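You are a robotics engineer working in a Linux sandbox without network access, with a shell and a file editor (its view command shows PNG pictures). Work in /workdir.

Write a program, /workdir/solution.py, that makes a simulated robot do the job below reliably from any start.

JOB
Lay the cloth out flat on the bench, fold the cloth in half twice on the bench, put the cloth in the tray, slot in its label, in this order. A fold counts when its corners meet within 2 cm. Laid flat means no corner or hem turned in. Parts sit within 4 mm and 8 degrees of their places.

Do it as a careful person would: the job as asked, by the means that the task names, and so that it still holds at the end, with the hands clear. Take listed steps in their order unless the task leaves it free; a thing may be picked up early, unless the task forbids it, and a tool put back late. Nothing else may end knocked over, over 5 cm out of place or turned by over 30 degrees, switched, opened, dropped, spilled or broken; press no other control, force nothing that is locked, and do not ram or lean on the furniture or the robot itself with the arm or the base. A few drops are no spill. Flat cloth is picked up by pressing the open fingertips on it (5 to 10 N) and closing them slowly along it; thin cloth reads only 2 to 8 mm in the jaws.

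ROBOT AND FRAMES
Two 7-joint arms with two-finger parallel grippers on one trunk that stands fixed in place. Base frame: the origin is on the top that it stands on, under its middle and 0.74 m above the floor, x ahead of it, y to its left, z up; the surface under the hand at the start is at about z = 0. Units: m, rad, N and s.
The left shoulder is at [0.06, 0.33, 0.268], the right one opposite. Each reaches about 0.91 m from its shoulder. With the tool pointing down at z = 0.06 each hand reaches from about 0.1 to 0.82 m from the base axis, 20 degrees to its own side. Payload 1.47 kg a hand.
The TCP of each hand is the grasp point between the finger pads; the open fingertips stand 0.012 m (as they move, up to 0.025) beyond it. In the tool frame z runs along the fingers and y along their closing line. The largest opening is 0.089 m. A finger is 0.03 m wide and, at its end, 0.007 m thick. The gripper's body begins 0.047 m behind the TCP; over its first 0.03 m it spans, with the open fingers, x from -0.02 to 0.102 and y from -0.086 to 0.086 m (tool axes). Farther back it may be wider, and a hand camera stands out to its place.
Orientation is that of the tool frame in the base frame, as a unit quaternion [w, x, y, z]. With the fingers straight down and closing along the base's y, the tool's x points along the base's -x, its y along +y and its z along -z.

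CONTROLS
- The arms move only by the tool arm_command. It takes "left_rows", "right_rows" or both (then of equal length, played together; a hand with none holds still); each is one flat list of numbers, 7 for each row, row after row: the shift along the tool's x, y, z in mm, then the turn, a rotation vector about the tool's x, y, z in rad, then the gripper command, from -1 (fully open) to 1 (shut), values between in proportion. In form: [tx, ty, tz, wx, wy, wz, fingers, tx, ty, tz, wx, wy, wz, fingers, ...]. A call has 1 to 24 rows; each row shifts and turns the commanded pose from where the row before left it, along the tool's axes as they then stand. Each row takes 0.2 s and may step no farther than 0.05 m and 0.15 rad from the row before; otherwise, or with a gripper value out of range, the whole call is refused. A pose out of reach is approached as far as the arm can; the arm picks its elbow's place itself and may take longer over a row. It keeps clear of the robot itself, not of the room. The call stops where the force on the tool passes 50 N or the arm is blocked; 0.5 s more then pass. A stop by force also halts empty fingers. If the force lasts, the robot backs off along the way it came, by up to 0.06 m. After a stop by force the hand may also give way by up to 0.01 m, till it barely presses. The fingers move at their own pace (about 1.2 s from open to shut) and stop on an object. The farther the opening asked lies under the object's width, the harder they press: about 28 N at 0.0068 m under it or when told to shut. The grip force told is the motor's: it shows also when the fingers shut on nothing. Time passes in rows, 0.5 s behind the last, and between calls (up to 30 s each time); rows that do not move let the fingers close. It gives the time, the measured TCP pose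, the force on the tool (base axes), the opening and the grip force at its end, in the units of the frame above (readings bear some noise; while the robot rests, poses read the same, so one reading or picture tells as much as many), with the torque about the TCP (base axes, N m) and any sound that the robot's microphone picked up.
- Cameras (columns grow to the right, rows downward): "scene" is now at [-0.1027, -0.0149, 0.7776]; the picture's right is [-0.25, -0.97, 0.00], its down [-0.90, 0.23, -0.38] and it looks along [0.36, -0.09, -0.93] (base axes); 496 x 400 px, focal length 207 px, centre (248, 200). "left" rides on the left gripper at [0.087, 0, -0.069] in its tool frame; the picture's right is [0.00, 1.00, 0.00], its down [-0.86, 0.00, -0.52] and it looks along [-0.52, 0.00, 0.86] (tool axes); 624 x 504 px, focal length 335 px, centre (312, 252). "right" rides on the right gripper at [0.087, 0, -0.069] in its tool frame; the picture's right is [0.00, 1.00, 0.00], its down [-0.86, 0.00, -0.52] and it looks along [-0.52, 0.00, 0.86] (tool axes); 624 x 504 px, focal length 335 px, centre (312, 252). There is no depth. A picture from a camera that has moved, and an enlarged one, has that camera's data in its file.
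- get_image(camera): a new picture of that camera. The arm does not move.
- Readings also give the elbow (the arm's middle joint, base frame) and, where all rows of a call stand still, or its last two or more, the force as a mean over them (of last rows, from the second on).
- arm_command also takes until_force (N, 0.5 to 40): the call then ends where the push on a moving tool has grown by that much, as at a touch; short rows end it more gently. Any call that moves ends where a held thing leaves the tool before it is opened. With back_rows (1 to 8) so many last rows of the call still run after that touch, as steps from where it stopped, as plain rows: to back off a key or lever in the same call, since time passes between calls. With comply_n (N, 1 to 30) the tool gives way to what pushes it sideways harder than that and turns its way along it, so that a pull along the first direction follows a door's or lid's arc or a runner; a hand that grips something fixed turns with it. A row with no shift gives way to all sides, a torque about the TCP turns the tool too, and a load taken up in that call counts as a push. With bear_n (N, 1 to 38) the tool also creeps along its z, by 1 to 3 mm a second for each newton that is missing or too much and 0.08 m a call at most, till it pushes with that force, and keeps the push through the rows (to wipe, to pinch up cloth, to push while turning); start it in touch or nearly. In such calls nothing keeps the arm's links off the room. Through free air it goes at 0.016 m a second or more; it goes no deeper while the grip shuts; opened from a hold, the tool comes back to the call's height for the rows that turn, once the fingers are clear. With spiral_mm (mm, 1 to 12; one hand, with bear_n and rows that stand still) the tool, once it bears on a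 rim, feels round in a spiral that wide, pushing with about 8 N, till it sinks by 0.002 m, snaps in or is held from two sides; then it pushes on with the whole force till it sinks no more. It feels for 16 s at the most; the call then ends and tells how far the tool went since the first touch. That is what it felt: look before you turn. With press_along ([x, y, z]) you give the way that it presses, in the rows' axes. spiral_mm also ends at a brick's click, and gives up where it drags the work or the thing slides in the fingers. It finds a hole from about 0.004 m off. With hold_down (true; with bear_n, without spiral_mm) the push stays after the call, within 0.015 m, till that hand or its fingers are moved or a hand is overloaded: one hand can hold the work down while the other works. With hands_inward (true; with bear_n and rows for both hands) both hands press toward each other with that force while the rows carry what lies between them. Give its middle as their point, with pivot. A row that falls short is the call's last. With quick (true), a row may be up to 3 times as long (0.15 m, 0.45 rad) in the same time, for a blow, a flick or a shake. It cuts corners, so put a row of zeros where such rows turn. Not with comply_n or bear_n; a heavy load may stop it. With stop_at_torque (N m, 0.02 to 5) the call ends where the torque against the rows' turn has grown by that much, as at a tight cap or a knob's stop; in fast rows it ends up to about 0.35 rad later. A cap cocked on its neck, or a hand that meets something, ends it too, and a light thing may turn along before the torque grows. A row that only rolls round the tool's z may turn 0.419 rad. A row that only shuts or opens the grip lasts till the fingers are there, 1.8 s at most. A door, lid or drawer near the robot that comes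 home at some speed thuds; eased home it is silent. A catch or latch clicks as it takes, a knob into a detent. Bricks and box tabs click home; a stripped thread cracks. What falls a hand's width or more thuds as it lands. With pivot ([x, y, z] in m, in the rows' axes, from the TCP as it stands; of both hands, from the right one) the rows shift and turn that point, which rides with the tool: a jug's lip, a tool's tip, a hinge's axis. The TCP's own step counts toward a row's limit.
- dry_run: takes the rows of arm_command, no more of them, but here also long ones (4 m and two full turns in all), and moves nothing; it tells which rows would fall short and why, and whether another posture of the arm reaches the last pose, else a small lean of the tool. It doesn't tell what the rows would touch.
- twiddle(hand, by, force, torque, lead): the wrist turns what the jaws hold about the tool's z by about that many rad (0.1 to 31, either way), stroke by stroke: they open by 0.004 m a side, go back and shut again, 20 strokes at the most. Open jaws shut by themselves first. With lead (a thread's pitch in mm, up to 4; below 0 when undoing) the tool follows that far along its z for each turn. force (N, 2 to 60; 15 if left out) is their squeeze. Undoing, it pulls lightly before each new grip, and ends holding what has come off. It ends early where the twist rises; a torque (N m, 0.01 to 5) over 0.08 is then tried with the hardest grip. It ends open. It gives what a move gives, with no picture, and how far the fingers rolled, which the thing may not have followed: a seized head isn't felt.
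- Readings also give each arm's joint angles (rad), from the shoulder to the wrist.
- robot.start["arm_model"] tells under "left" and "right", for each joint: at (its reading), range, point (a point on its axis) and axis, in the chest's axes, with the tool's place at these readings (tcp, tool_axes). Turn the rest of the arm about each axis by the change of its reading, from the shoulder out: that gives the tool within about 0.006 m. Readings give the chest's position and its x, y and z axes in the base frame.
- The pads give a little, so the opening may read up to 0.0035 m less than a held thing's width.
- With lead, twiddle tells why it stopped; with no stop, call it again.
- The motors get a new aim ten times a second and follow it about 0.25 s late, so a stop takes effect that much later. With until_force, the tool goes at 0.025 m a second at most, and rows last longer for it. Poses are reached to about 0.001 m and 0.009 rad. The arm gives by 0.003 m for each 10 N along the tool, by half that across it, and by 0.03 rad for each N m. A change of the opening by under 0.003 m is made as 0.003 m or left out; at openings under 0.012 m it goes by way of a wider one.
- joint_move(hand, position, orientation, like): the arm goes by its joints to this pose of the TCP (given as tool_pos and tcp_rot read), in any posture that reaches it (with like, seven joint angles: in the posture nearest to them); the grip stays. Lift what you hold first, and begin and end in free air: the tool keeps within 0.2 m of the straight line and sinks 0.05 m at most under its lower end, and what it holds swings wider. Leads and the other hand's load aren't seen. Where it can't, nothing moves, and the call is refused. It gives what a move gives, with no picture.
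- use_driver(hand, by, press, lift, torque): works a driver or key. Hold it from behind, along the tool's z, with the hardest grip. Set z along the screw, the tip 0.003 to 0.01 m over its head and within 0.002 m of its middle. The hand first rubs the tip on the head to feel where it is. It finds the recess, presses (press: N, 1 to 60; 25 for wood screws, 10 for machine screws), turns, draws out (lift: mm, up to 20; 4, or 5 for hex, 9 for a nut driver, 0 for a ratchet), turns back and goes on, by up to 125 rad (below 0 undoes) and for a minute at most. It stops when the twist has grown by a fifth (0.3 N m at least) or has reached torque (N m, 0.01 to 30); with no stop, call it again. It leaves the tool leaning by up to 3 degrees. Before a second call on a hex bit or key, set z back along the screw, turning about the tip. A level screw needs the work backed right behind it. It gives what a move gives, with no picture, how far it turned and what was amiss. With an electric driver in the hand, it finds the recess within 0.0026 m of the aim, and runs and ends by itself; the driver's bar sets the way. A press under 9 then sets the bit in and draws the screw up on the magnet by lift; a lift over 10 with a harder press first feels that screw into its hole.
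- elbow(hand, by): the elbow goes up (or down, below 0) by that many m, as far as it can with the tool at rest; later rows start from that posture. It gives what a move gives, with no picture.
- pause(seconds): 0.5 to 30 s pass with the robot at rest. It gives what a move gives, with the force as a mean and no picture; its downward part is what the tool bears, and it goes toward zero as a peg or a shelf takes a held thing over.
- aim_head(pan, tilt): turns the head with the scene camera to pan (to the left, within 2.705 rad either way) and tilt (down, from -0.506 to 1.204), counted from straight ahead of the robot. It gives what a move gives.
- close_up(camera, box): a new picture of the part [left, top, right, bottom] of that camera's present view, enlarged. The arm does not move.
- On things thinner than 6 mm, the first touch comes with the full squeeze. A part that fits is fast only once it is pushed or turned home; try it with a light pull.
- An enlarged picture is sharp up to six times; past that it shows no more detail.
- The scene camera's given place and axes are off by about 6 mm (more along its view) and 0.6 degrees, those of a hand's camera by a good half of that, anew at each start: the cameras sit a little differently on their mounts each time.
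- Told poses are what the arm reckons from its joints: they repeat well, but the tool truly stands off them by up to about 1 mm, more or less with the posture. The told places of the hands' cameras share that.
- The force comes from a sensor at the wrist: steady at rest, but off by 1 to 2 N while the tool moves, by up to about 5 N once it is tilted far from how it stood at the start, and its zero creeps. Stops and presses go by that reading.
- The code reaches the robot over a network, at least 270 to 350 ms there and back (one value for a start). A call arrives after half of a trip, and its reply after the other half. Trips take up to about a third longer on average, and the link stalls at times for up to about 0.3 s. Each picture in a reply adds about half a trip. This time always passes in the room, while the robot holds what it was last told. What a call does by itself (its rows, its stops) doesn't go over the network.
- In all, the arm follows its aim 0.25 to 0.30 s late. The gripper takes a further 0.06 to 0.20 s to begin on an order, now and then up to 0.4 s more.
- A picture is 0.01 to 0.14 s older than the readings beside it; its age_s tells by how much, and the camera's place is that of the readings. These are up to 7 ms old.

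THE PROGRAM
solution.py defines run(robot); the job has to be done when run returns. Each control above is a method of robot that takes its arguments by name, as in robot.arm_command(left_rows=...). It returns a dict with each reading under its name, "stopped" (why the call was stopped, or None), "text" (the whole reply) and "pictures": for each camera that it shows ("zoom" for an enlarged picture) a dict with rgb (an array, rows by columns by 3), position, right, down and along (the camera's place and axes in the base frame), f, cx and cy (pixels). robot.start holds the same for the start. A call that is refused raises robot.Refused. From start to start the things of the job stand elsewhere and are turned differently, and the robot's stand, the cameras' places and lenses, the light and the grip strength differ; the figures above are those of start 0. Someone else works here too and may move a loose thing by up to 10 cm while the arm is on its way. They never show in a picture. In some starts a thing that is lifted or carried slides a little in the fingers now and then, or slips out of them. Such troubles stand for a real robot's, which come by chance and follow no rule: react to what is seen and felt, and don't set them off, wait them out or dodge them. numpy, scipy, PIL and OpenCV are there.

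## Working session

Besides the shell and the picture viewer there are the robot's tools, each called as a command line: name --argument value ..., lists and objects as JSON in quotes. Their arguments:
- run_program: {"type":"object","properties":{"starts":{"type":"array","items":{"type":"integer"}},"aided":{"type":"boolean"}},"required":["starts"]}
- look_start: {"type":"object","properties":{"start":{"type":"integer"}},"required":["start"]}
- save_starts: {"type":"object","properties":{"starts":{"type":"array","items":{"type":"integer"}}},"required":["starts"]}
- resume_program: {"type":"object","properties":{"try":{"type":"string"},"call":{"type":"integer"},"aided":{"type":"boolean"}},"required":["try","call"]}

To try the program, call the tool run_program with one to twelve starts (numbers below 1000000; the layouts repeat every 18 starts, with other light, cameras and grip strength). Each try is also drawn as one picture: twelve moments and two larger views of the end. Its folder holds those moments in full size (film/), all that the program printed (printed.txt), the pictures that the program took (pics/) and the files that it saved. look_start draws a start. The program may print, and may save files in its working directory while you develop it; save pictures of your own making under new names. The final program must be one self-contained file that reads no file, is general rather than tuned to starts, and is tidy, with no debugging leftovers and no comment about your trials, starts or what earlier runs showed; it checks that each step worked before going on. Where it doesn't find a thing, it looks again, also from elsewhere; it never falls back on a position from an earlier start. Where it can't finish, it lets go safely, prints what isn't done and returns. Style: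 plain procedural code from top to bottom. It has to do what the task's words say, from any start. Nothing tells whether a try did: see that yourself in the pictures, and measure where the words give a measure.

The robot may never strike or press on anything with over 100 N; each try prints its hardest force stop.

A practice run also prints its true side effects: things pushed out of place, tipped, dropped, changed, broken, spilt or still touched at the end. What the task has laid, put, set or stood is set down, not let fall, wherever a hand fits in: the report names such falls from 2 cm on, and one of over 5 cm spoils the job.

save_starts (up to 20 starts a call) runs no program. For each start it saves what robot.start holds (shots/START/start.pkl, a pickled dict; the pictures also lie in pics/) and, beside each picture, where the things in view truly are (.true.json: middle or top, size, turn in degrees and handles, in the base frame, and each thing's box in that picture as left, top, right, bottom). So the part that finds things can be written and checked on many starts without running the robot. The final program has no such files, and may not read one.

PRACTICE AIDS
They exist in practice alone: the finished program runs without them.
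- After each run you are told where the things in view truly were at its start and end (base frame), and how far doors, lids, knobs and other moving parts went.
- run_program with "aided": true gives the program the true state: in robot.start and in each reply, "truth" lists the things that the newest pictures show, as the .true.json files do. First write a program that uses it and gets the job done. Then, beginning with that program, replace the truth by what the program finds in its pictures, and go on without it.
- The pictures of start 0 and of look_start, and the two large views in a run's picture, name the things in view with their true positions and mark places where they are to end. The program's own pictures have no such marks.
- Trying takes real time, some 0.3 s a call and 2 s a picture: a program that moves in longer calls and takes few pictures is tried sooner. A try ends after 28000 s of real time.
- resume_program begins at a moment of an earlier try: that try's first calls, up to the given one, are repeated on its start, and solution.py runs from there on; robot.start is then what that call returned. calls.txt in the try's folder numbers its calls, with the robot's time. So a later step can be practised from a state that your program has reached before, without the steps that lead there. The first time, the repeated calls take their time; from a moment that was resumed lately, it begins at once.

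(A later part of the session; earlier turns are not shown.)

```bash
cd /workdir/src; wc -l *.py; cat a_base.py b_see.py; cat fin.sh pp.sh
```

```text
   225 a_base.py
   251 b_see.py
    59 c_find.py
   345 d_cloth.py
   120 dbg.py
   184 e_label.py
    97 f_main.py
    15 off.py
    10 t_all.py
    11 t_begin.py
    43 t_c.py
    46 t_c2.py
    37 t_c3.py
    42 t_c4.py
    42 t_c5.py
    43 t_c6.py
    54 t_c7.py
     6 t_cloth.py
    61 t_cyc.py
     8 t_d.py
    18 t_drop.py
    32 t_e1.py
     6 t_f.py
    31 t_flat.py
     6 t_g.py
     4 t_h.py
    22 t_j.py
    20 t_l.py
     6 t_lab.py
    11 t_lab0.py
    27 t_lab1.py
    31 t_lab2.py
    30 t_land.py
     1 t_none.py
    30 t_p.py
     7 t_pat.py
    29 t_pick.py
     6 t_q.py
    10 t_r.py
    34 t_ridge.py
    29 t_s.py
    25 t_s2.py
    28 t_s3.py
    36 t_t.py
     9 t_two.py
    53 t_u.py
    31 t_w.py
     9 t_x.py
  2280 total
"""Lay a cloth flat, fold it twice, put it in the tray and slot in the tray's label."""
import cv2
import numpy as np
from scipy import ndimage
from scipy.optimize import least_squares
from scipy.spatial import ConvexHull
from scipy.spatial.transform import Rotation

STEPS = ["lay the cloth flat", "fold it once", "fold it twice", "put it in the tray", "slot in the label"]
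BOTH = ("left", "right")
SIDE = {"left": 1.0, "right": -1.0}
OPEN = 0.089            # widest opening of the jaws
CLOTH = 0.28            # length of the cloth's sides
CARD = 0.08             # length of the label's top edge
CARD_TOP = 0.061        # height of that edge while the label is in its stand
BORDER = (0.0377, 0.0118)   # half the length and height inside the border that is printed on the label's head
FOOT = 0.0375           # from the middle of the label's head to the end of its foot
RIM = 0.039             # height of the tray's walls
HOLDER = {"back": 0.0648, "end": 0.0598, "floor": 0.039}    # heights of the parts of the label's slot
ROOM = 1.05             # nothing of the job lies farther than this from the robot
TIPS = 0.026            # height of the TCP over the surface that the fingertips touch
CORNER = np.array([-0.0144, 0.0, 0.0143])   # the fingertips' back corners in the tool frame, at the label's width
LEAN = 28               # lean of the hand at which these corners are its lowest points
PROPPED = 0.006         # jaws that stay wider than this are propped open by a loop of cloth
LANDING = 65            # heading along which the cloth is laid down after its second fold

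# The hand's camera, and edges of the open finger (two ends in mm, points on it), in the tool frame.
CAMERA_PLACE = np.array([0.0866, 0.0, -0.0691])
CAMERA_AXES = np.array([[0.0, 1.0, 0.0], [-0.8559, 0.0, -0.5171], [-0.5171, 0.0, 0.8559]]).T
FINGER_EDGES = (((15, 46.6, 9.9), (15, 50.6, 9.9), 5), ((15, 51.6, 8), (15, 51.6, -4), 12),
                ((9, 44.4, 10.5), (-8, 44.4, 10.5), 14), ((-15, 44.4, 4.5), (-15, 44.4, -17.5), 18))

# Shapes as boxes (along, across, heights): the tray with its label holder, and the label's stand.
TRAY = (((-0.112, 0.112), (-0.112, 0.112), (0.009, 0.039)), ((-0.112, -0.1045), (-0.037, 0.037), (0.039, 0.063)))
STAND = (((-0.010, 0.010), (-0.037, 0.037), (0.009, 0.023)),)

state = {}              # the robot, its newest readings, and what has been found so far


class Trouble(Exception):
    """A step has failed in a way that the step itself cannot mend."""


# ---------------------------------------------------------------- geometry

def unit(v):
    return np.asarray(v, float) / np.linalg.norm(v)


def heading(v):
    return float(np.degrees(np.arctan2(v[1], v[0])))


def axes(angle):
    """The level direction at this heading, and the one to its left."""
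    c, s = np.cos(np.radians(angle)), np.sin(np.radians(angle))
    return np.array([c, s]), np.array([-s, c])


def wrap(angle, period=360.0):
    return (angle + period / 2) % period - period / 2


def at(point, z):
    return np.array([point[0], point[1], z], float)


def down(side, lean=0.0, roll=0.0):
    """Fingers down, camera towards heading `side`, wrist leaning `lean` degrees towards the camera."""
    turn = Rotation.from_euler("ZYX", [side, lean, roll], degrees=True).as_matrix()
    return turn @ np.diag([1.0, -1.0, -1.0])


# ---------------------------------------------------------------- the arms

def call(control, **args):
    reply = getattr(state["robot"], control)(**args)
    state["now"].update(reply)
    return reply


def pose(hand):
    w, x, y, z = state["now"][hand + "_tcp_rot"]
    return np.array(state["now"][hand + "_tool_pos"], float), Rotation.from_quat([x, y, z, w]).as_matrix()


def width(hand):
    return state["now"][hand + "_grip_width"]


def holds(hand):
    return state["now"][hand + "_finger_force"] > 0.8 and width(hand) > 0.0007


def play(paths, **options):
    """Run lists of (place, turn, opening), one for each hand. Gives why it stopped, or None."""
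    rows = {}
    for hand, path in paths.items():
        place, turn = pose(hand)
        rows[hand] = []
        for p, r, opening in path:
            rows[hand].append([*(turn.T @ (p - place) * 1000), *Rotation.from_matrix(turn.T @ r).as_rotvec(),
                               np.clip(1 - 2 * opening / OPEN, -1, 1)])
            place, turn = p, r
        state["opening"][hand] = path[-1][2]
    for first in range(0, len(rows[hand]), 24):
        args = {h + "_rows": np.ravel(rows[h][first:first + 24]).tolist() for h in rows}
        stopped = call("arm_command", **args, **options)["stopped"]
        if stopped and "until_force" not in options: dbg("STOP", stopped)  #DBG
        if stopped:
            return stopped
    return None


def route(stops, step, swing=0.13):
    """Straight lines through stops, each a dict of hand: (place, turn) or (place, turn, opening)."""
    last = {hand: (*pose(hand), state["opening"][hand]) for hand in stops[0]}
    paths = {hand: [] for hand in last}
    for stop in stops:
        spin = {h: Rotation.from_matrix(last[h][1].T @ stop[h][1]).as_rotvec() for h in last}
        count = int(max(max(np.linalg.norm(stop[h][0] - last[h][0]) / step, np.linalg.norm(spin[h]) / swing)
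                        for h in last)) + 1
        for hand, (place, turn, opening) in last.items():
            goal = (*stop[hand], opening)[:3]
            for share in np.arange(1, count + 1) / count:
                paths[hand].append((place + (goal[0] - place) * share,
                                    turn @ Rotation.from_rotvec(spin[hand] * share).as_matrix(), goal[2]))
            last[hand] = goal
    return paths


def move(*stops, step=0.04):
    """Move through the stops; it is trouble if a hand is stopped or falls far short."""
    paths = route(stops, step)
    stopped = play(paths)
    for _ in range(3):
        if stopped and "left the tool" in stopped and all(holds(hand) or state["opening"][hand] > 0 for hand in paths):
            rows = [dict(zip(paths, goals)) for goals in zip(*paths.values())]
            passed = np.argmin([sum(np.linalg.norm(row[h][0] - pose(h)[0]) for h in row) for row in rows])
            stopped = play(route(rows[passed:], step))
    for hand, goal in stops[-1].items():
        if np.linalg.norm(pose(hand)[0] - goal[0]) > 0.008: dbg("short", hand, goal[0], pose(hand)[0] - goal[0])  #DBG
        if stopped or np.linalg.norm(pose(hand)[0] - goal[0]) > 0.025:
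            raise Trouble("the %s hand did not get there (%s)" % (hand, stopped or "out of reach"))


def rise(hands, z, step=0.03):
    move({h: (at(pose(h)[0], max(z, pose(h)[0][2])), pose(h)[1]) for h in hands}, step=step)


def set_jaws(hands, opening):
    play({h: [(*pose(h), opening)] for h in hands})


def open_wide(hand):
    if width(hand) < OPEN - 0.001:
        set_jaws([hand], OPEN)


def shoulder(hand):
    start = state["robot"].start
    return np.add(start["arm_model"][hand]["point"][0], start["chest position"])


def posture(hand, place, turn):
    """Joint angles for a pose with the elbow straight up, and how far they miss it."""
    start = state["robot"].start
    arm = start["arm_model"][hand]

    def miss(angles):
        spin, shift = np.eye(3), np.array(start["chest position"], float)
        for axis, point, change in zip(arm["axis"], np.array(arm["point"]), angles - arm["at"]):
            joint = Rotation.from_rotvec(unit(axis) * change).as_matrix()
            spin, shift = spin @ joint, shift + spin @ (point - joint @ point)
        error = Rotation.from_matrix(np.array(arm["tool_axes"]) @ spin.T @ turn).as_rotvec()
        return np.r_[spin @ arm["tcp"] + shift - place, 0.1 * error, 0.005 * angles[2]]

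    way, sense = heading(place - shoulder(hand)), np.sign(arm["axis"][0][2])
    guess = [sense * np.radians(way), 0.2, 0, 1.8, 0, 1.0, -sense * np.radians(wrap(heading(turn[:, 0]) - way))]
    fit = least_squares(miss, guess)
    return fit.x, np.abs(fit.fun[:6]).max()


def swing_to(hand, place, turn):
    """Go by the joints, through free air, and arrive with the elbow straight up."""
    x, y, z, w = Rotation.from_matrix(turn).as_quat().tolist()
    reply = call("joint_move", hand=hand, position=np.asarray(place, float).tolist(), orientation=[w, x, y, z],
                 like=posture(hand, place, turn)[0].tolist())
    if reply["stopped"]:
        raise Trouble("the %s arm was stopped (%s)" % (hand, reply["stopped"]))


def touch(hand, floor):
    """Lower a hand till it meets something; it is trouble if it meets nothing."""
    place, turn = pose(hand)
    if not play(route([{hand: (at(place, floor + TIPS - 0.012), turn)}], 0.003), until_force=3):
        raise Trouble("the %s hand felt nothing under it" % hand)


def twist(hand):
    """Torque about the fingers' breadth, which tells how unevenly the two fingertips bear."""
    return np.dot(state["now"][hand + "_moment"], pose(hand)[1][:, 0])


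def bear_evenly(free, opening, force, tries):
    """Press, and rock the hands till all fingertips bear alike. `free` is each hand's twist in free air."""
    rock = dict.fromkeys(free, 0.0)
    for _ in range(tries):
        play({h: [(pose(h)[0], pose(h)[1] @ Rotation.from_rotvec([rock[h], 0, 0]).as_matrix(), opening)] * 3
              for h in free}, bear_n=force)
        uneven = {hand: (twist(hand) - free[hand]) / (force * opening / 2) for hand in free}
        dbg("uneven", np.round(list(uneven.values()), 2))  #DBG
        rock = {hand: 0.009 * np.clip(share, -1, 1) * (abs(share) > 0.25) for hand, share in uneven.items()}
        if max(map(abs, uneven.values())) < 0.35:
            break


def drag(hand, stops, step=0.018):
    """Press on the cloth and slide it through stops of (point, degrees turned in all)."""
    place, turn = pose(hand)
    paths = route([{hand: (place, turn)}] * 3 + [
        {hand: (at(point, place[2]), Rotation.from_euler("z", angle, degrees=True).as_matrix() @ turn)}
        for point, angle in stops], step, 0.1)
    if play(paths, bear_n=4):
        raise Trouble("the %s hand was stopped as it slid the cloth" % hand)


# ---------------------------------------------------------------- pictures

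def prepare(picture, camera):
    """A picture with its colours as floats and its camera's axes as the columns of a matrix."""
    return {"camera": camera, "rgb": np.asarray(picture["rgb"], np.float32), "f": picture["f"],
            "centre": np.array([picture["cx"], picture["cy"]], float), "eye": np.array(picture["position"], float),
            "frame": np.array([picture["right"], picture["down"], picture["along"]], float).T}


def snap(camera):
    view = prepare(call("get_image", camera=camera)["pictures"][camera], camera)
    if camera in BOTH and width(camera) > OPEN - 0.0005 and state["misfit"][camera] > 0.35:
        calibrate(view)
    return view


def mounted(view):
    """Place and axes of a view's camera, with what is known of its mount's error."""
    error = state["mount"][view["camera"]]
    return view["eye"] + view["frame"] @ error[:3], view["frame"] @ Rotation.from_rotvec(error[3:]).as_matrix()


def project(view, points):
    eye, frame = mounted(view)
    local = (np.asarray(points, float) - eye) @ frame
    return view["centre"] + view["f"] * local[..., :2] / np.maximum(local[..., 2:], 1e-3)


def on_plane(view, pixels, z):
    eye, frame = mounted(view)
    slope = (np.asarray(pixels, float) - view["centre"]) / view["f"]
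    ray = slope @ frame[:, :2].T + frame[:, 2]
    return (eye + ray * (z - eye[2]) / np.minimum(ray[..., 2:], -1e-3))[..., :2]


def sample(image, pixels):
    return ndimage.map_coordinates(image, [pixels[..., 1], pixels[..., 0]], order=1, mode="nearest")


def calibrate(view):
    """Find how a hand's camera truly sits on its mount, from the outline of the open fingers."""
    hand = view["camera"]
    grey = cv2.GaussianBlur(cv2.resize(view["rgb"][..., 0], None, fx=3, fy=3, interpolation=cv2.INTER_CUBIC), (0, 0), 1.5)
    window, white = np.ones((19, 19), np.uint8), np.percentile(grey, 80)
    light, dark = cv2.dilate(grey, window), cv2.erode(grey, window)
    finger = np.where((light > 0.4 * white) & (dark < 0.3 * white), grey < (light + dark) / 2, grey < 0.3 * white)
    inside, outside = (cv2.distanceTransform(m.astype(np.uint8), cv2.DIST_L2, 0) for m in (finger, ~finger))
    distance = cv2.GaussianBlur(np.where(finger, 0.5 - inside, outside - 0.5), (0, 0), 0.8)
    edges = np.concatenate([np.linspace(*edge) for edge in FINGER_EDGES]) / 1000
    edges = np.r_[edges, edges * [1, -1, 1]]
    in_tool = dict(view, eye=CAMERA_PLACE, frame=CAMERA_AXES)
    spread, before = np.array([0.004] * 3 + [0.002, 0.003, 0.006]), state["mount"][hand]

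    def miss(error):
        state["mount"][hand] = error
        return np.r_[sample(distance, 3 * project(in_tool, edges) + 1), 0.75 * error / spread]

    fit = least_squares(miss, before, x_scale=spread, loss="soft_l1")
    misfit = float(np.sqrt(np.mean(np.minimum(fit.fun[:-6] ** 2, 2.25))))
    state["mount"][hand] = fit.x if misfit < state["misfit"][hand] else before
    state["misfit"][hand] = min(misfit, state["misfit"][hand])
    dbg("calibrate", hand, (fit.x * 1000).round(1), "%.2f" % misfit)  #DBG


def tint(view, other):
    """How much redder each pixel is than the pale bench: log of red over green (1) or over blue (2)."""
    colour = cv2.GaussianBlur(view["rgb"], (0, 0), 0.7) + 4
    ratio = np.log(colour[..., 0] / colour[..., other])
    return ratio - np.median(ratio[colour[..., 1] >= np.percentile(colour[..., 1], 75)])


def rims(mask):
    return [rim[:, 0] for rim in cv2.findContours(mask.astype(np.uint8), cv2.RETR_EXTERNAL, cv2.CHAIN_APPROX_NONE)[0]]


def is_whole(view, rim):
    return rim.min() > 2 and (rim.max(0) < np.array(view["rgb"].shape[1::-1]) - 3).all()


def cloth_outline(view, z=0.002, level=0.52):
    """Outline of the cloth at height z, and whether the picture holds all of it; None if there is none."""
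    red = tint(view, 1)
    pixels = np.dstack(np.indices(red.shape)[::-1])
    red[np.linalg.norm(on_plane(view, pixels, z), axis=2) > ROOM] = 0
    count, labels = cv2.connectedComponents((red > level).astype(np.uint8))
    votes = np.bincount(labels[red > 0.68], minlength=count)
    if votes.max() < 40 or area(on_plane(view, rims(labels == votes.argmax())[0], z)) < 0.004:
        return None, False
    rim = np.concatenate(rims((votes > 0.2 * votes.max())[labels]))
    return on_plane(view, rim, z), is_whole(view, rim)


def corner(outline, u, v):
    """The corner of an outline that points along u + v."""
    a, b = outline @ u, outline @ v
    tip = np.argmax(a + b)
    near = np.hypot(a - a[tip], b - b[tip]) < 0.018
    return a[near].max() * u + b[near].max() * v


def corners(outline, ahead=0.0):
    """Far right, far left, near left and near right corner, with far about the heading `ahead`."""
    angle = cv2.minAreaRect((outline * 1000).astype(np.float32))[2]
    u, v = axes(ahead + wrap(angle - ahead, 90))
    return np.array([corner(outline, u * s, v * t) for s, t in ((1, -1), (1, 1), (-1, 1), (-1, -1))])


def sides(quad):
    """Lengths of the far, left, near and right side."""
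    return np.linalg.norm(np.roll(quad, -1, 0) - quad, axis=1)


def centre(outline):
    return (outline.min(0) + outline.max(0)) / 2


def area(outline):
    return cv2.contourArea((outline * 1000).astype(np.float32)) / 1e6


def off_outline(view, rim, boxes, spot):
    """Distance in pixels of each point of a rim from the outline of boxes that stand at (x, y, heading)."""
    u, v = axes(spot[2])
    gaps = []
    for along, across, heights in boxes:
        tips = project(view, [at(spot[:2] + a * u + b * v, z) for a in along for b in across for z in heights])
        planes = ConvexHull(tips).equations
        gaps.append((rim @ planes[:, :2].T + planes[:, 2]).max(1))
    return np.min(gaps, 0) + 0.5


def find_wooden(view, boxes, turns, near=(0.4, 0.0), within=0.7):
    """Where a wooden thing of this shape stands in a view, as (x, y, heading); None if it is not seen."""
    along, across, heights = boxes[0]
    size, best = np.sort([np.ptp(along), np.ptp(across)]), (0.55, None)
    bridge = np.ones((2 * int(0.005 * view["f"] / view["eye"][2]) + 1,) * 2, np.uint8)
    brown = tint(view, 2)
    masks = [cv2.morphologyEx((brown > level).astype(np.uint8), cv2.MORPH_CLOSE, bridge) for level in (0.18, 0.25, 0.35, 0.45)]
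    for rim in [rim for mask in masks for rim in rims(mask)]:
        middle, extent, angle = cv2.minAreaRect((on_plane(view, rim, heights[1]) * 1000).astype(np.float32))
        middle, unlike = np.divide(middle, 1000), np.abs(np.sort(extent) / 1000 - 1.1 * size) > 0.12 * size + 0.008
        if unlike.any() or not is_whole(view, rim) or np.linalg.norm(middle - near) > within:
            continue
        for quarter in range(turns):
            guess = [*middle, angle + 90 * quarter]
            fit = least_squares(lambda spot: off_outline(view, rim, boxes, spot), guess, loss="cauchy",
                                x_scale=[0.001, 0.001, 1.0])
            score = np.mean(np.abs(fit.fun) < 1.2 + 0.0006 * view["f"] / view["eye"][2])
            if score > best[0]:
                best = score, fit.x
    dbg("find", view["camera"], len(boxes), "%.2f" % best[0], best[1])  #DBG
    return best[1]


def find_card(view, near):
    """The bright top edge of the card in its stand, as (x, y, heading); None if it is not seen."""
    stand = find_wooden(view, STAND, 2, near, 0.15)
    if stand is None:
        return None
    u, v = axes(stand[2])
    across, along = np.arange(-0.008, 0.008, 0.0003), np.arange(-0.055, 0.055, 0.0003)
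    light = sample(view["rgb"][..., 2], project(view, [[at(stand[:2] + a * u + b * v, CARD_TOP) for b in along] for a in across]))
    row = light.mean(1).argmax()
    line = light[max(row - 5, 0):row + 6].max(0)
    dim, bright = np.percentile(line, [10, 70])
    ends = along[line >= (dim + bright) / 2][[0, -1]]
    dbg("card edge %.1f %.2f" % (np.ptp(ends) * 1000, bright / dim))  #DBG
    if abs(np.ptp(ends) - CARD) > 0.005 or bright < 1.3 * dim:
        return None
    return np.r_[stand[:2] + across[row] * u + ends.mean() * v, wrap(stand[2], 180)]


def ink(view, dimmest, brownest):
    """How much darker each pixel is than the paper close about it; zero on what is too dim or too brown for paper."""
    size = 2 * int(0.002 * view["f"] / view["eye"][2]) + 3
    colour = cv2.GaussianBlur(view["rgb"], (0, 0), size / 12)
    paper = cv2.morphologyEx(colour, cv2.MORPH_CLOSE, np.ones((size, size), np.uint8)) + 4
    red, green, blue = paper.transpose(2, 0, 1)
    return (1 - (colour[..., 1] + 4) / green) * (green > 0.7 * red) * (green > dimmest) * (blue > brownest * red)


def print_sized(view, rim):
    """Whether a rim has about the size of the border that is printed on the label."""
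    short, long = np.sort(cv2.minAreaRect((on_plane(view, rim, 0.02) * 1000).astype(np.float32))[1])
    return 60 < long < 110 and 6 < short < 45


def off_border(view, rim, spot):
    """Distance in mm of a rim from the inside of the label's printed border, at (x, y, z, heading, pitch, roll)."""
    eye, frame = mounted(view)
    turn = Rotation.from_euler("ZXY", spot[3:], degrees=True).as_matrix()
    rays, source = np.c_[(rim - view["centre"]) / view["f"], np.ones(len(rim))] @ frame.T @ turn, (eye - spot[:3]) @ turn
    beyond = np.abs(source - rays * source[2] / rays[:, 2:])[:, :2] - BORDER + 0.002
    return 1000 * (np.linalg.norm(np.maximum(beyond, 0), axis=1) + np.minimum(beyond.max(1), 0) - 0.002)


def foot_shows(view, head, turn):
    """How well the edges in a picture fit a foot below the label's head."""
    def contrast(inner, outer):
        pixels = project(view, head + np.array([np.linspace(*inner, 15), np.linspace(*outer, 15)]) / 1000 @ turn.T[:2])
        return np.mean([np.median(np.abs(np.diff(np.log(sample(view["rgb"][..., k], pixels) + 4), axis=0))) for k in range(3)])

    return np.median([contrast(((-28, -36), (28, -36)), ((-28, -39), (28, -39)))] + [
        contrast(((30.5 * s, -19), (30.5 * s, -34)), ((33.5 * s, -19), (33.5 * s, -34))) for s in (1, -1)]) - contrast(
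        ((-28, -14.2), (28, -14.2)), ((-28, -17), (28, -17)))


def read_label(view):
    """The middle of the label's head and its axes (along, up, out), from an enlarged picture; or None."""
    best = 0.3, None
    for level in (0.15, 0.25):
        found, nesting = cv2.findContours((ink(view, 15, 0.0) > level).astype(np.uint8), cv2.RETR_CCOMP, cv2.CHAIN_APPROX_NONE)
        for rim in [r[::3, 0] for k, r in enumerate(found) if nesting[0, k, 3] >= 0 and print_sized(view, r[:, 0])]:
            middle, extent, angle = cv2.minAreaRect((on_plane(view, rim, 0.02) * 1000).astype(np.float32))
            for pitch in (-60, -20, 20, 60):
                guess = [*np.divide(middle, 1000), 0.02, angle + 90 * (extent[0] < extent[1]), pitch, 0.0]
                fit = least_squares(lambda spot: off_border(view, rim, spot), guess, loss="cauchy", f_scale=0.3,
                                    x_scale=[0.001] * 3 + [1.0] * 3)
                if np.abs(fit.fun).mean() < best[0] and -0.01 < fit.x[2] < 0.1:
                    best = np.abs(fit.fun).mean(), fit.x
    if best[1] is None:
        return None
    head, turn = best[1][:3], Rotation.from_euler("ZXY", best[1][3:], degrees=True).as_matrix()
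    dbg("label %.2f" % best[0], mm(head), best[1][3:].round(), np.round([foot_shows(view, head, turn * [s, s, 1]) for s in (1, -1)], 2))  #DBG
    return head, max((turn, turn * [-1, -1, 1]), key=lambda way: foot_shows(view, head, way))


def find_label(hand, expected=None):
    """Look closely where the label is expected, then where the view looks like print. Gives its head and axes, or None."""
    view = snap(hand)
    density, box = cv2.GaussianBlur(np.clip(ink(view, 35, 0.5), 0.05, 0.25), (0, 0), 11)[:400], np.array([220, 180])
    if expected is not None:
        cv2.circle(density, project(view, expected).astype(int).tolist(), 1, 1.0, -1)
    for _ in range(3):
        peak = cv2.minMaxLoc(density)[3]
        start = np.clip(peak - box // 2, 0, view["rgb"].shape[1::-1] - box - 1)
        zoom = call("close_up", camera=hand, box=[*start.tolist(), *(start + box).tolist()])["pictures"]["zoom"]
        label = read_label(prepare(zoom, hand))
        if label is not None:
            return label
        cv2.circle(density, peak, 45, 0.0, -1)
    return None


def overlook(hand, point, z, side=0.0):
    """A pose at height z, within easy reach, from which the hand's camera has this point in free view."""
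    base = shoulder(hand)[:2]
    out = point[:2] + axes(side)[0] * (0.42 * z - 0.058) - base
    return at(base + unit(out) * np.clip(np.linalg.norm(out), 0.33, 0.62), z), down(side)
#!/bin/bash
cd /workdir/src; cat a_base.py b_see.py c_find.py d_cloth.py e_label.py f_main.py | grep -v '#DBG' > ../solution.py
python3 -m pyflakes ../solution.py 2>/dev/null; wc ../solution.py
#!/bin/bash
# pp.sh main.py 'PARAMS'
echo "$2" > /tmp/par.py; /workdir/src/mk.sh /tmp/par.py $1
```

```bash
cd /workdir/src; cat d_cloth.py f_main.py
```

```text
# ---------------------------------------------------------------- handling cloth

def work_place():
    """The middle of the free bench beside the tray, where both hands reach."""
    return np.array([0.39, min(state["tray"][1] - 0.32, 0.0)])


def pair(middle, z, ahead, half, side=0.0, lean=0.0, tilt=0.0):
    """Both hands abreast, facing the heading `ahead`, their cameras turned outward by `side` degrees."""
    return {h: (at(middle + SIDE[h] * half * axes(ahead)[1], z), down(ahead + SIDE[h] * side, outward, SIDE[h] * tilt))
            for h, outward in zip(BOTH, np.broadcast_to(lean, 2))}


def with_jaws(stop, opening):
    return {hand: (*goal, opening) for hand, goal in stop.items()}


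def half_apart():
    return np.linalg.norm((pose("left")[0] - pose("right")[0])[:2]) / 2


def tension():
    """How hard the cloth draws the two hands together."""
    pull = np.subtract(state["now"]["right_wrist_force"], state["now"]["left_wrist_force"]) / 2
    return pull @ unit(pose("left")[0] - pose("right")[0])


def pinch(hands, opening, force=7, tries=1, back=(0.0, 0.0, 0.0)):
    """Press on the cloth and close along it; the finger on the side `back` stays put. Gives whether the hands hold."""
    free = {hand: twist(hand) for hand in hands}
    for hand in hands:
        touch(hand, 0.0)
    bear_evenly(free, opening, force, tries)
    steps = list(np.linspace(opening, 0.012, 2 + int(opening / 0.015))) + [0.0] * 3
    play({h: [(pose(h)[0] + np.multiply(back, opening - max(w, 0.008)) / 2, pose(h)[1], w) for w in steps]
          for h in hands}, bear_n=force)
    if max(map(width, hands)) > 0.014:
        dbg("STALL", width("left"), width("right"))  #DBG
        play({h: [(*pose(h), 0.0)] * 8 for h in hands}, bear_n=5)
    return all(map(holds, hands))


def unpinch(hands, opening, back=(0.0, 0.0, 0.0)):
    """Open the hands as they press, which lays what they hold flat again; the finger on the side `back` stays put."""
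    play({h: [(pose(h)[0] - np.multiply(back, max(w - 0.008, 0.0)) / 2, pose(h)[1], w) for w in np.linspace(0.0, opening, 8)]
          for h in hands}, bear_n=10)
    set_jaws(hands, opening)
    rise(hands, 0.115, 0.015)


def see_from(hand, z=0.002):
    """What a hand sees of the cloth's outline from where it stands."""
    outline = cloth_outline(snap(hand), z)[0]
    if outline is None:
        raise Trouble("the cloth was not where it had been seen")
    return outline


def reach(outline, origin, way, beside=0.015):
    """How far an outline extends along a ray."""
    local = outline - origin
    return (local[np.abs(local @ [way[1], -way[0]]) < beside] @ way).max(initial=-CLOTH)


def has_size(outline, length, breadth, slack):
    """Whether an outline is a full rectangle of about this size."""
    quad = corners(outline)
    lengths = np.sort(sides(quad))
    return (np.abs(lengths - [breadth, breadth, length, length]).max() < slack
            and area(outline) > 0.85 * lengths[:2].mean() * lengths[2:].mean())


def is_flat(outline):
    return area(outline) > 0.96 * CLOTH ** 2 and sides(corners(outline)).min() > 0.955 * CLOTH


def is_strip(outline):
    return has_size(outline, CLOTH + 0.012, CLOTH / 2 + 0.006, 0.022)


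def is_packet(outline):
    return has_size(outline, CLOTH / 2 + 0.011, CLOTH / 2 + 0.005, 0.02)


# ---------------------------------------------------------------- laying flat

def draw_open(outline):
    """Press on the edge that lies open and draw the cloth along by it, which pulls its pleats out."""
    quad = corners(outline)
    edge = heading(quad[1] - quad[2])
    grip = (quad[1] + quad[2]) / 2 - 0.025 * axes(edge)[1]
    move({"right": (at(grip, 0.12), down(-30), 0.0)}, {"right": (at(grip, 0.055), down(-30))})
    touch("right", 0.0)
    x, y = work_place()
    drag("right", [([x + 0.02, grip[1] + 0.04], -edge / 2), ([x + 0.01, grip[1] + 0.14], -edge), ([x - 0.02, y + 0.13], -edge)])
    rise(["right"], 0.10)
    return see_cloth(work_place())


def far_corners(ahead):
    """Each hand looks at the far corner of the cloth on its side. Gives their middle, distance and heading."""
    u, v = axes(ahead)
    left, right = (corner(see_from(hand), u, SIDE[hand] * v) for hand in BOTH)
    dbg("far corners", mm(right), mm(left), "hands", mm(pose("right")[0]), mm(pose("left")[0]), "true", truth() and mm(truth()["own_corners"]))  #DBG
    return (left + right) / 2, np.linalg.norm(left - right), heading(left - right) - 90


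def hang(outline):
    """Pinch up the two far corners and hold the cloth taut between them. Gives where the hands stand."""
    quad = corners(outline)
    middle, length, ahead = quad[:2].mean(0), sides(quad)[0], heading(quad[1] - quad[0]) - 90
    above = pair(middle - 0.005 * axes(ahead)[0], 0.09, ahead, length / 2 - 0.024)
    move({"right": (above["right"][0] + [0, 0, 0.03], above["right"][1], OPEN)})
    move(with_jaws(above, OPEN))
    found, length, ahead = far_corners(ahead)
    if np.linalg.norm(found - middle) > 0.02:
        raise Trouble("the cloth was not where it had been seen")
    set_jaws(BOTH, 0.03)
    move(pair(found - 0.005 * axes(ahead)[0], 0.036, ahead, length / 2 - 0.024), step=0.02)
    if not pinch(BOTH, 0.03):
        raise Trouble("the cloth was not gripped")
    middle, half = (pose("left")[0] + pose("right")[0])[:2] / 2, half_apart() + 0.0015
    top = work_place() + [0.07, 0.0]
    turned = -58 * top[1]
    move(pair(middle, 0.06, ahead, half), pair(top, 0.335, turned, half), step=0.025)
    dpull("lifted")  #DBG
    for _ in range(8):
        if not all(map(holds, BOTH)):
            raise Trouble("a corner of the cloth slipped out")
        if tension() > 1.5:
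            break
        half += 0.0015
        move(pair(top, 0.335, turned, half))
        dpull("widened")  #DBG
    return top, turned, half


def set_corners_down(middle, ahead, half):
    """Press the held corners down and open the hands outward, which smooths the corners out."""
    v = at(axes(ahead)[1], 0)
    move(pair(middle, 0.029, ahead, half - 0.004), step=0.005)
    play({h: [(*pose(h), 0.0)] * 4 for h in BOTH}, bear_n=3)
    play({h: [(pose(h)[0] + SIDE[h] * 0.011 * k * v, pose(h)[1], 0.03 * k) for k in (0.25, 0.5, 0.75, 1)]
          for h in BOTH}, bear_n=3)
    if T("SEE", 0): far_corners(ahead)  #DBG
    rise(BOTH, 0.08, 0.015)
    if T("SEE", 0): far_corners(ahead)  #DBG
    park_left()


def spread(outline):
    """Hang the cloth by two corners, so that it falls open, and lay it down at full length."""
    top, ahead, half = hang(outline)
    u = axes(ahead)[0]
    move(*[pair(top + forth * u, z, ahead, half)
           for forth, z in ((-0.15, 0.32), (-0.15, 0.28), (-0.03, 0.13), (0.05, 0.06), (0.085, 0.036))], step=0.02)
    set_corners_down(top + 0.085 * u, ahead, half)
    return see_cloth(work_place())


def lay_flat(outline):
    return draw_open(outline) if centre(outline)[1] < work_place()[1] - 0.12 else spread(outline)


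# ---------------------------------------------------------------- folding

def lay_lower_half(top, turned, half):
    """Lay the lower half of the hanging cloth down, anew if it pleats. Gives the middle and heading of its far edge."""
    u = axes(turned)[0]
    for _ in range(3):
        move(*[pair(top - back * u, z, turned, half) for back, z in T('LAY', ((-0.03, 0.32), (-0.02, 0.29), (0.185, 0.135), (0.165, 0.105)))], step=0.015)
        middle, length, ahead = far_corners(turned)
        if abs(length - CLOTH) < 0.013 and abs(ahead - turned) < 6:
            return middle, ahead
        say("PLEAT", mm(length), ahead - turned)  #DBG
        move(pair(top - 0.12 * u, 0.26, turned, half), pair(top, 0.335, turned, half), step=0.02)
        call("pause", seconds=1.0)
    raise Trouble("the cloth did not lie down smoothly")


def first_fold(outline):
    """Hang the cloth by two corners, lay its lower half down, and bring the corners onto the other two."""
    top, turned, half = hang(outline)
    middle, ahead = lay_lower_half(top, turned, half)
    for short in (0.07, 0.03, 0.0):
        if short < 0.07:
            middle, _, ahead = far_corners(turned)
        u, v = axes(ahead)
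        middle, ahead = middle - (short + T("F1U", 0.005)) * u + T("F1V", -0.002) * v, ahead - T("F1A", 0) * (short < 0.05)
        move(pair(middle, TIPS + max(0.01, 0.004 + 0.7 * short), ahead, half), step=0.012)
    dpull("over")  #DBG
    if T("SEE", 0): far_corners(turned)  #DBG
    set_corners_down(middle, ahead, half)
    return see_cloth(middle - 0.07 * u, 0.28)


def turn_strip(outline):
    """Press on the middle of the folded strip and turn it till it points ahead."""
    quad = corners(outline)
    middle, ahead = quad.mean(0), heading(quad[1] - quad[0]) - 90
    move({"right": (at(middle, 0.10), down(ahead), 0.07)}, {"right": (at(middle, 0.04), down(ahead))})
    touch("right", -0.005)
    goal = work_place() + [0.02, 0.06]
    drag("right", [(middle + [0.02, 0], 90 - ahead), (goal, 90 - ahead)], 0.015)
    rise(["right"], 0.10)
    return see_cloth(goal, 0.28)


def grip_middle(outline, shift, opening):
    """Pinch up a ridge across the middle of the strip. Gives where the hands stand."""
    quad = corners(outline)
    middle, ahead = quad.mean(0), heading(quad[1] - quad[2])
    u, v = axes(ahead)
    move({"right": (*pair(middle, 0.115, ahead, 0.085, 90, 12)["right"], 0.06)})
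    move(with_jaws(pair(middle, 0.115, ahead, 0.055, 90, 12), 0.06))
    left, right = see_from("left", 0.003), see_from("right", 0.005)
    far, near = corner(left, u, v), corner(left, -u, v)
    origin = (far + near) / 2
    if np.linalg.norm(origin - quad[1:3].mean(0)) > 0.025:
        raise Trouble("the cloth was not where it had been seen")
    u, v = axes(heading(far - near))
    ends = (origin + (reach(left, origin, v) - T('ML', 0.022)) * v + (shift + T('SL', 0.0)) * u,
            origin - (reach(right, origin, -v) - 0.016) * v + (shift + T('SR', 0.0025)) * u)
    middle, half, ahead = np.mean(ends, 0), np.linalg.norm(ends[0] - ends[1]) / 2, heading(ends[0] - ends[1]) - 90
    move(*[with_jaws(pair(middle, z, ahead, half, 90, (4, 11)), opening) for z in (0.07, 0.042)], step=0.02)
    pinch(BOTH, opening, 12, 4)
    say("ridge", [mm(width(h)) for h in BOTH], mm(shift), mm(opening)); prelift()  #DBG
    return middle, ahead, half_apart() - 0.001


def second_fold(outline):
    """Lift the strip by its middle, so that its ends hang together, and lay it down."""
    for shift, opening in T("GRIPS", ((0.0, 0.067), (0.0, 0.069), (0.001, 0.06), (-0.001, 0.067), (0.001, 0.062), (0.0, 0.056))):
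        middle, ahead, half = grip_middle(outline, shift, opening)
        if all(holds(hand) and width(hand) < T("PROPPED", PROPPED) for hand in BOTH):
            break
        unpinch(BOTH, opening + 0.01)
    else:
        raise Trouble("the middle of the strip could not be gripped")
    move(*[pair(middle, z, ahead, half, 90, (4, 11)) for z in (0.05, 0.185)], step=0.015)
    if not all(map(holds, BOTH)):
        raise Trouble("the cloth slipped out")
    u, tilt = axes(LANDING)[0], 42
    end = np.array([0.41, min(state["tray"][1] - 0.27, -0.10)])
    way, turn = end - 0.16 * u - middle, LANDING - ahead
    move(*[pair(middle + way * share, 0.185 - 0.01 * share, ahead + turn * share, half, 90, (8, 14), tilt * part)
           for share, part in ((0.2, 0.6), (0.6, 1.0), (1.0, 1.0))], step=0.015)
    aside = T("ASIDE", 0.015) * axes(LANDING)[1]
    move(*[pair(end - short * u + aside * (short < 0.1), z, LANDING, half, 90, (8, 14), tilt)
           for short, z in ((0.145, 0.135), (0.06, 0.09), (0.022, 0.06), (0.0, 0.044))], step=0.012)
    end = end + aside
    play({h: [(*pose(h), 0.016)] * 3 for h in BOTH})
    move(*[pair(end + 0.025 * u, z, LANDING, half, 90, (8, 14), tilt) for z in (0.063, 0.14)], step=0.015)
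    swing_to("left", *overlook("left", state["tray"][:2] + [0.03, 0], 0.25))
    swing_to("right", *overlook("right", end - 0.065 * u, 0.25))
    return see_cloth(end - 0.065 * u, 0.25)


# ---------------------------------------------------------------- into the tray

def trailing(tips, z, way, tilt):
    """The left hand over a place for its tips, its jaws closing along the heading `way`, its wrist tilted that way."""
    return {"left": (at(tips + TIPS * np.sin(np.radians(tilt)) * axes(way)[0], z), down(way - 90, 0, -tilt))}


def fold_edge(outline):
    """The middle of the packet's folded edge, and the heading that this edge faces."""
    quad = corners(outline, LANDING)
    dbg("packet", mm(sides(quad)), "%.4f" % area(outline))  #DBG
    ahead = heading(quad[1] - quad[0]) - 90
    u = axes(ahead)[0]
    origin = quad[:2].mean(0) - 0.05 * u
    return origin + reach(outline, origin, u) * u, ahead


def scoop(seen, ahead):
    """Set one finger on the packet's fold and slide the other under it. Gives where the tips are, and their heading."""
    for depth in (0.016, 0.02, 0.024):
        move(with_jaws(trailing(seen - 0.045 * axes(ahead)[0], 0.15, ahead, 0), OPEN))
        edge, ahead = fold_edge(see_from("left", 0.006))
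        if np.linalg.norm(edge - seen) > 0.025:
            raise Trouble("the cloth was not where it had been seen")
        u = axes(ahead)[0]
        seen, tips = edge, edge + (0.015 - depth) * u
        move(*[with_jaws(trailing(tips, z, ahead, 3.5), 0.03) for z in (0.07, 0.05)], step=0.02)
        gripped = pinch(["left"], 0.03, 12, 3, at(-u, 0))
        say("scoop %.1f" % (1000 * width("left")))  #DBG
        if gripped:
            return tips, ahead
        unpinch(["left"], 0.034, at(-u, 0))
    raise Trouble("the packet was not gripped")


def put_in_tray(outline):
    """Scoop the packet up by its fold, and draw it over the rim with its end trailing."""
    park_right()
    park_left()
    find_tray([state["tray"][:2]])
    tips, ahead = scoop(*fold_edge(outline))
    facing = 90 + wrap(state["tray"][2], 90)
    move(trailing(tips - 0.02 * axes(ahead)[0], 0.05, ahead, 0),
         *[trailing(state["tray"][:2] + forth * axes(facing)[0], z, facing, tilt) for forth, z, tilt in (
             (-0.17, 0.135, -10), (-0.03, 0.145, -15), (-0.015, 0.12, -15), (0.04, 0.08, -5), (0.067, 0.05, 0))], step=0.012)
    set_jaws(["left"], 0.026)
    rise(["left"], 0.12, 0.012)
    park_left()
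    pack("in tray", axes(facing)[0])  #DBG


def is_in_tray():
    """Whether the left hand sees the folded cloth lie in the tray."""
    outline = cloth_outline(snap("left"), 0.02, 0.62)[0]
    if outline is None:
        return False
    offsets = (corners(outline) - state["tray"][:2]) @ np.transpose(axes(state["tray"][2]))
    say("in tray?", mm(offsets), mm(sides(corners(outline))), "%.4f" % area(outline))  #DBG
    return np.abs(offsets.mean(0)).max() < 0.07


def square_up():
    """Where a lower ply trails behind the top one, press on both and close the fingers by as much as it trails."""
    facing = 90 + wrap(state["tray"][2], 90)
    u, v = axes(facing)
    for _ in range(T("PATS", 2)):
        tip = corner(see_from("left", 0.016), -u, v)
        lag = (state["tray"][:2] - tip) @ u - T("TRAIL", 0.063)
        say("lag", mm(lag), mm(tip))  #DBG
        if lag < T("LAG", 0.007):
            return
        way = facing - T("SKEW", 15)
        along, left = axes(way)
        span = T("SPAN", 0.055)
        tips = tip + (T("ON", 0.009) + span / 2) * along - T("IN", 0.011) * left
        move(*[with_jaws(trailing(tips, z, way, -T("PT", 2)), span) for z in (0.11, 0.056)], step=0.03)
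        free = {"left": twist("left")}
        touch("left", 0.012)
        bear_evenly(free, span, T("PF", 6), 3)
        place, turn = pose("left")
        play({"left": [(place + T("PB", 1) * at(along, 0) * (span - w) / 2, turn, w)
                       for w in [*np.linspace(span, span - min(lag, 0.035), 5)] + [span - min(lag, 0.035)] * 2]}, bear_n=T("PF", 6))
        rise(["left"], 0.08, 0.012)
        park_left()
        pack("patted", u)  #DBG


# ---------------------------------------------------------------- the job

def let_go():
    """Set down whatever the hands hold, open them, and lift them clear."""
    hands = [hand for hand in BOTH if holds(hand)]
    if hands:
        play(route([{h: (at(pose(h)[0], 0.012), pose(h)[1]) for h in hands}], 0.005), until_force=3)
    for hand in BOTH:
        set_jaws([hand], min(width(hand) + 0.025, OPEN))
    for _ in range(3):
        if not play(route([{h: (at(pose(h)[0], max(pose(h)[0][2], 0.16)), pose(h)[1]) for h in BOTH}], 0.015)):
            break


def next_step(outline, done):
    """Take the cloth one step further from the shape that it has. Gives its new outline; None once it is in the tray."""
    if is_flat(outline):
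        done[:] = STEPS[:1]
        dbgt("flat")  #DBG
        return first_fold(outline)
    if done and is_strip(outline):
        done[:] = STEPS[:2]
        lengths = sides(corners(outline))
        if lengths[0] < lengths[1]: strip("strip")  #DBG
        return turn_strip(outline) if lengths[0] > lengths[1] else second_fold(outline)
    if len(done) >= 2 and is_packet(outline):
        done[:] = STEPS[:3]
        pack("packet", axes(LANDING)[0], "right"); peek(outline)  #DBG
        put_in_tray(outline)
        return None if is_in_tray() else see_cloth(work_place())
    dbgt("not flat"); (say if done else dbg)("not flat", mm(sides(corners(outline))), "%.4f" % area(outline))  #DBG
    if T("STRICT", 1) and len(done): raise KeyError("odd shape")  #DBG
    done.clear()
    return lay_flat(outline)


def look_again(outline):
    find_tray([state["tray"][:2]])
    swing_to("right", *overlook("right", centre(outline), 0.33))
    return see_cloth(centre(outline))


def do_cloth(done):
    outline, lost = look_round(), False
    for _ in range(T("CTRIES", 20)):
        try:
            outline, lost = look_again(outline) if lost else next_step(outline, done), False
        except (Trouble, state["robot"].Refused) as trouble:
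            print("Trying again: %s." % trouble)
            let_go()
            lost = True
        if outline is None:
            done[:] = STEPS[:4]
            return
    raise Trouble("the cloth did not take the shape that it should")


def do_label(done):
    lost = False
    for _ in range(T("LTRIES", 12)):
        try:
            if lost:
                park_right()
            card, lost = see_card(), False
            if card is not None:
                slot_label(draw_label(card))
                continue
            label = see_label()
            if is_seated(*label):
                dcard("end")  #DBG
                done[:] = STEPS
                return
            regain_label(*label)
        except (Trouble, state["robot"].Refused) as trouble:
            print("Trying again: %s." % trouble)
            dcard("trouble")  #DBG
            let_go()
            lost = True
    raise Trouble("the label could not be slotted in")


def begin(robot):
    state.update(robot=robot, now=dict(robot.start), opening={h: robot.start[h + "_grip_width"] for h in BOTH},
                 mount={camera: np.zeros(6) for camera in ("left", "right", "scene")}, misfit=dict.fromkeys(BOTH, 0.9))


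def run(robot):
    begin(robot)
    done = []
    try:
        do_cloth(done)
        do_label(done)
    except (Trouble, robot.Refused) as trouble:
        let_go()
        print("Gave up: %s. Not done: %s." % (trouble, "; ".join(STEPS[len(done):])))
```

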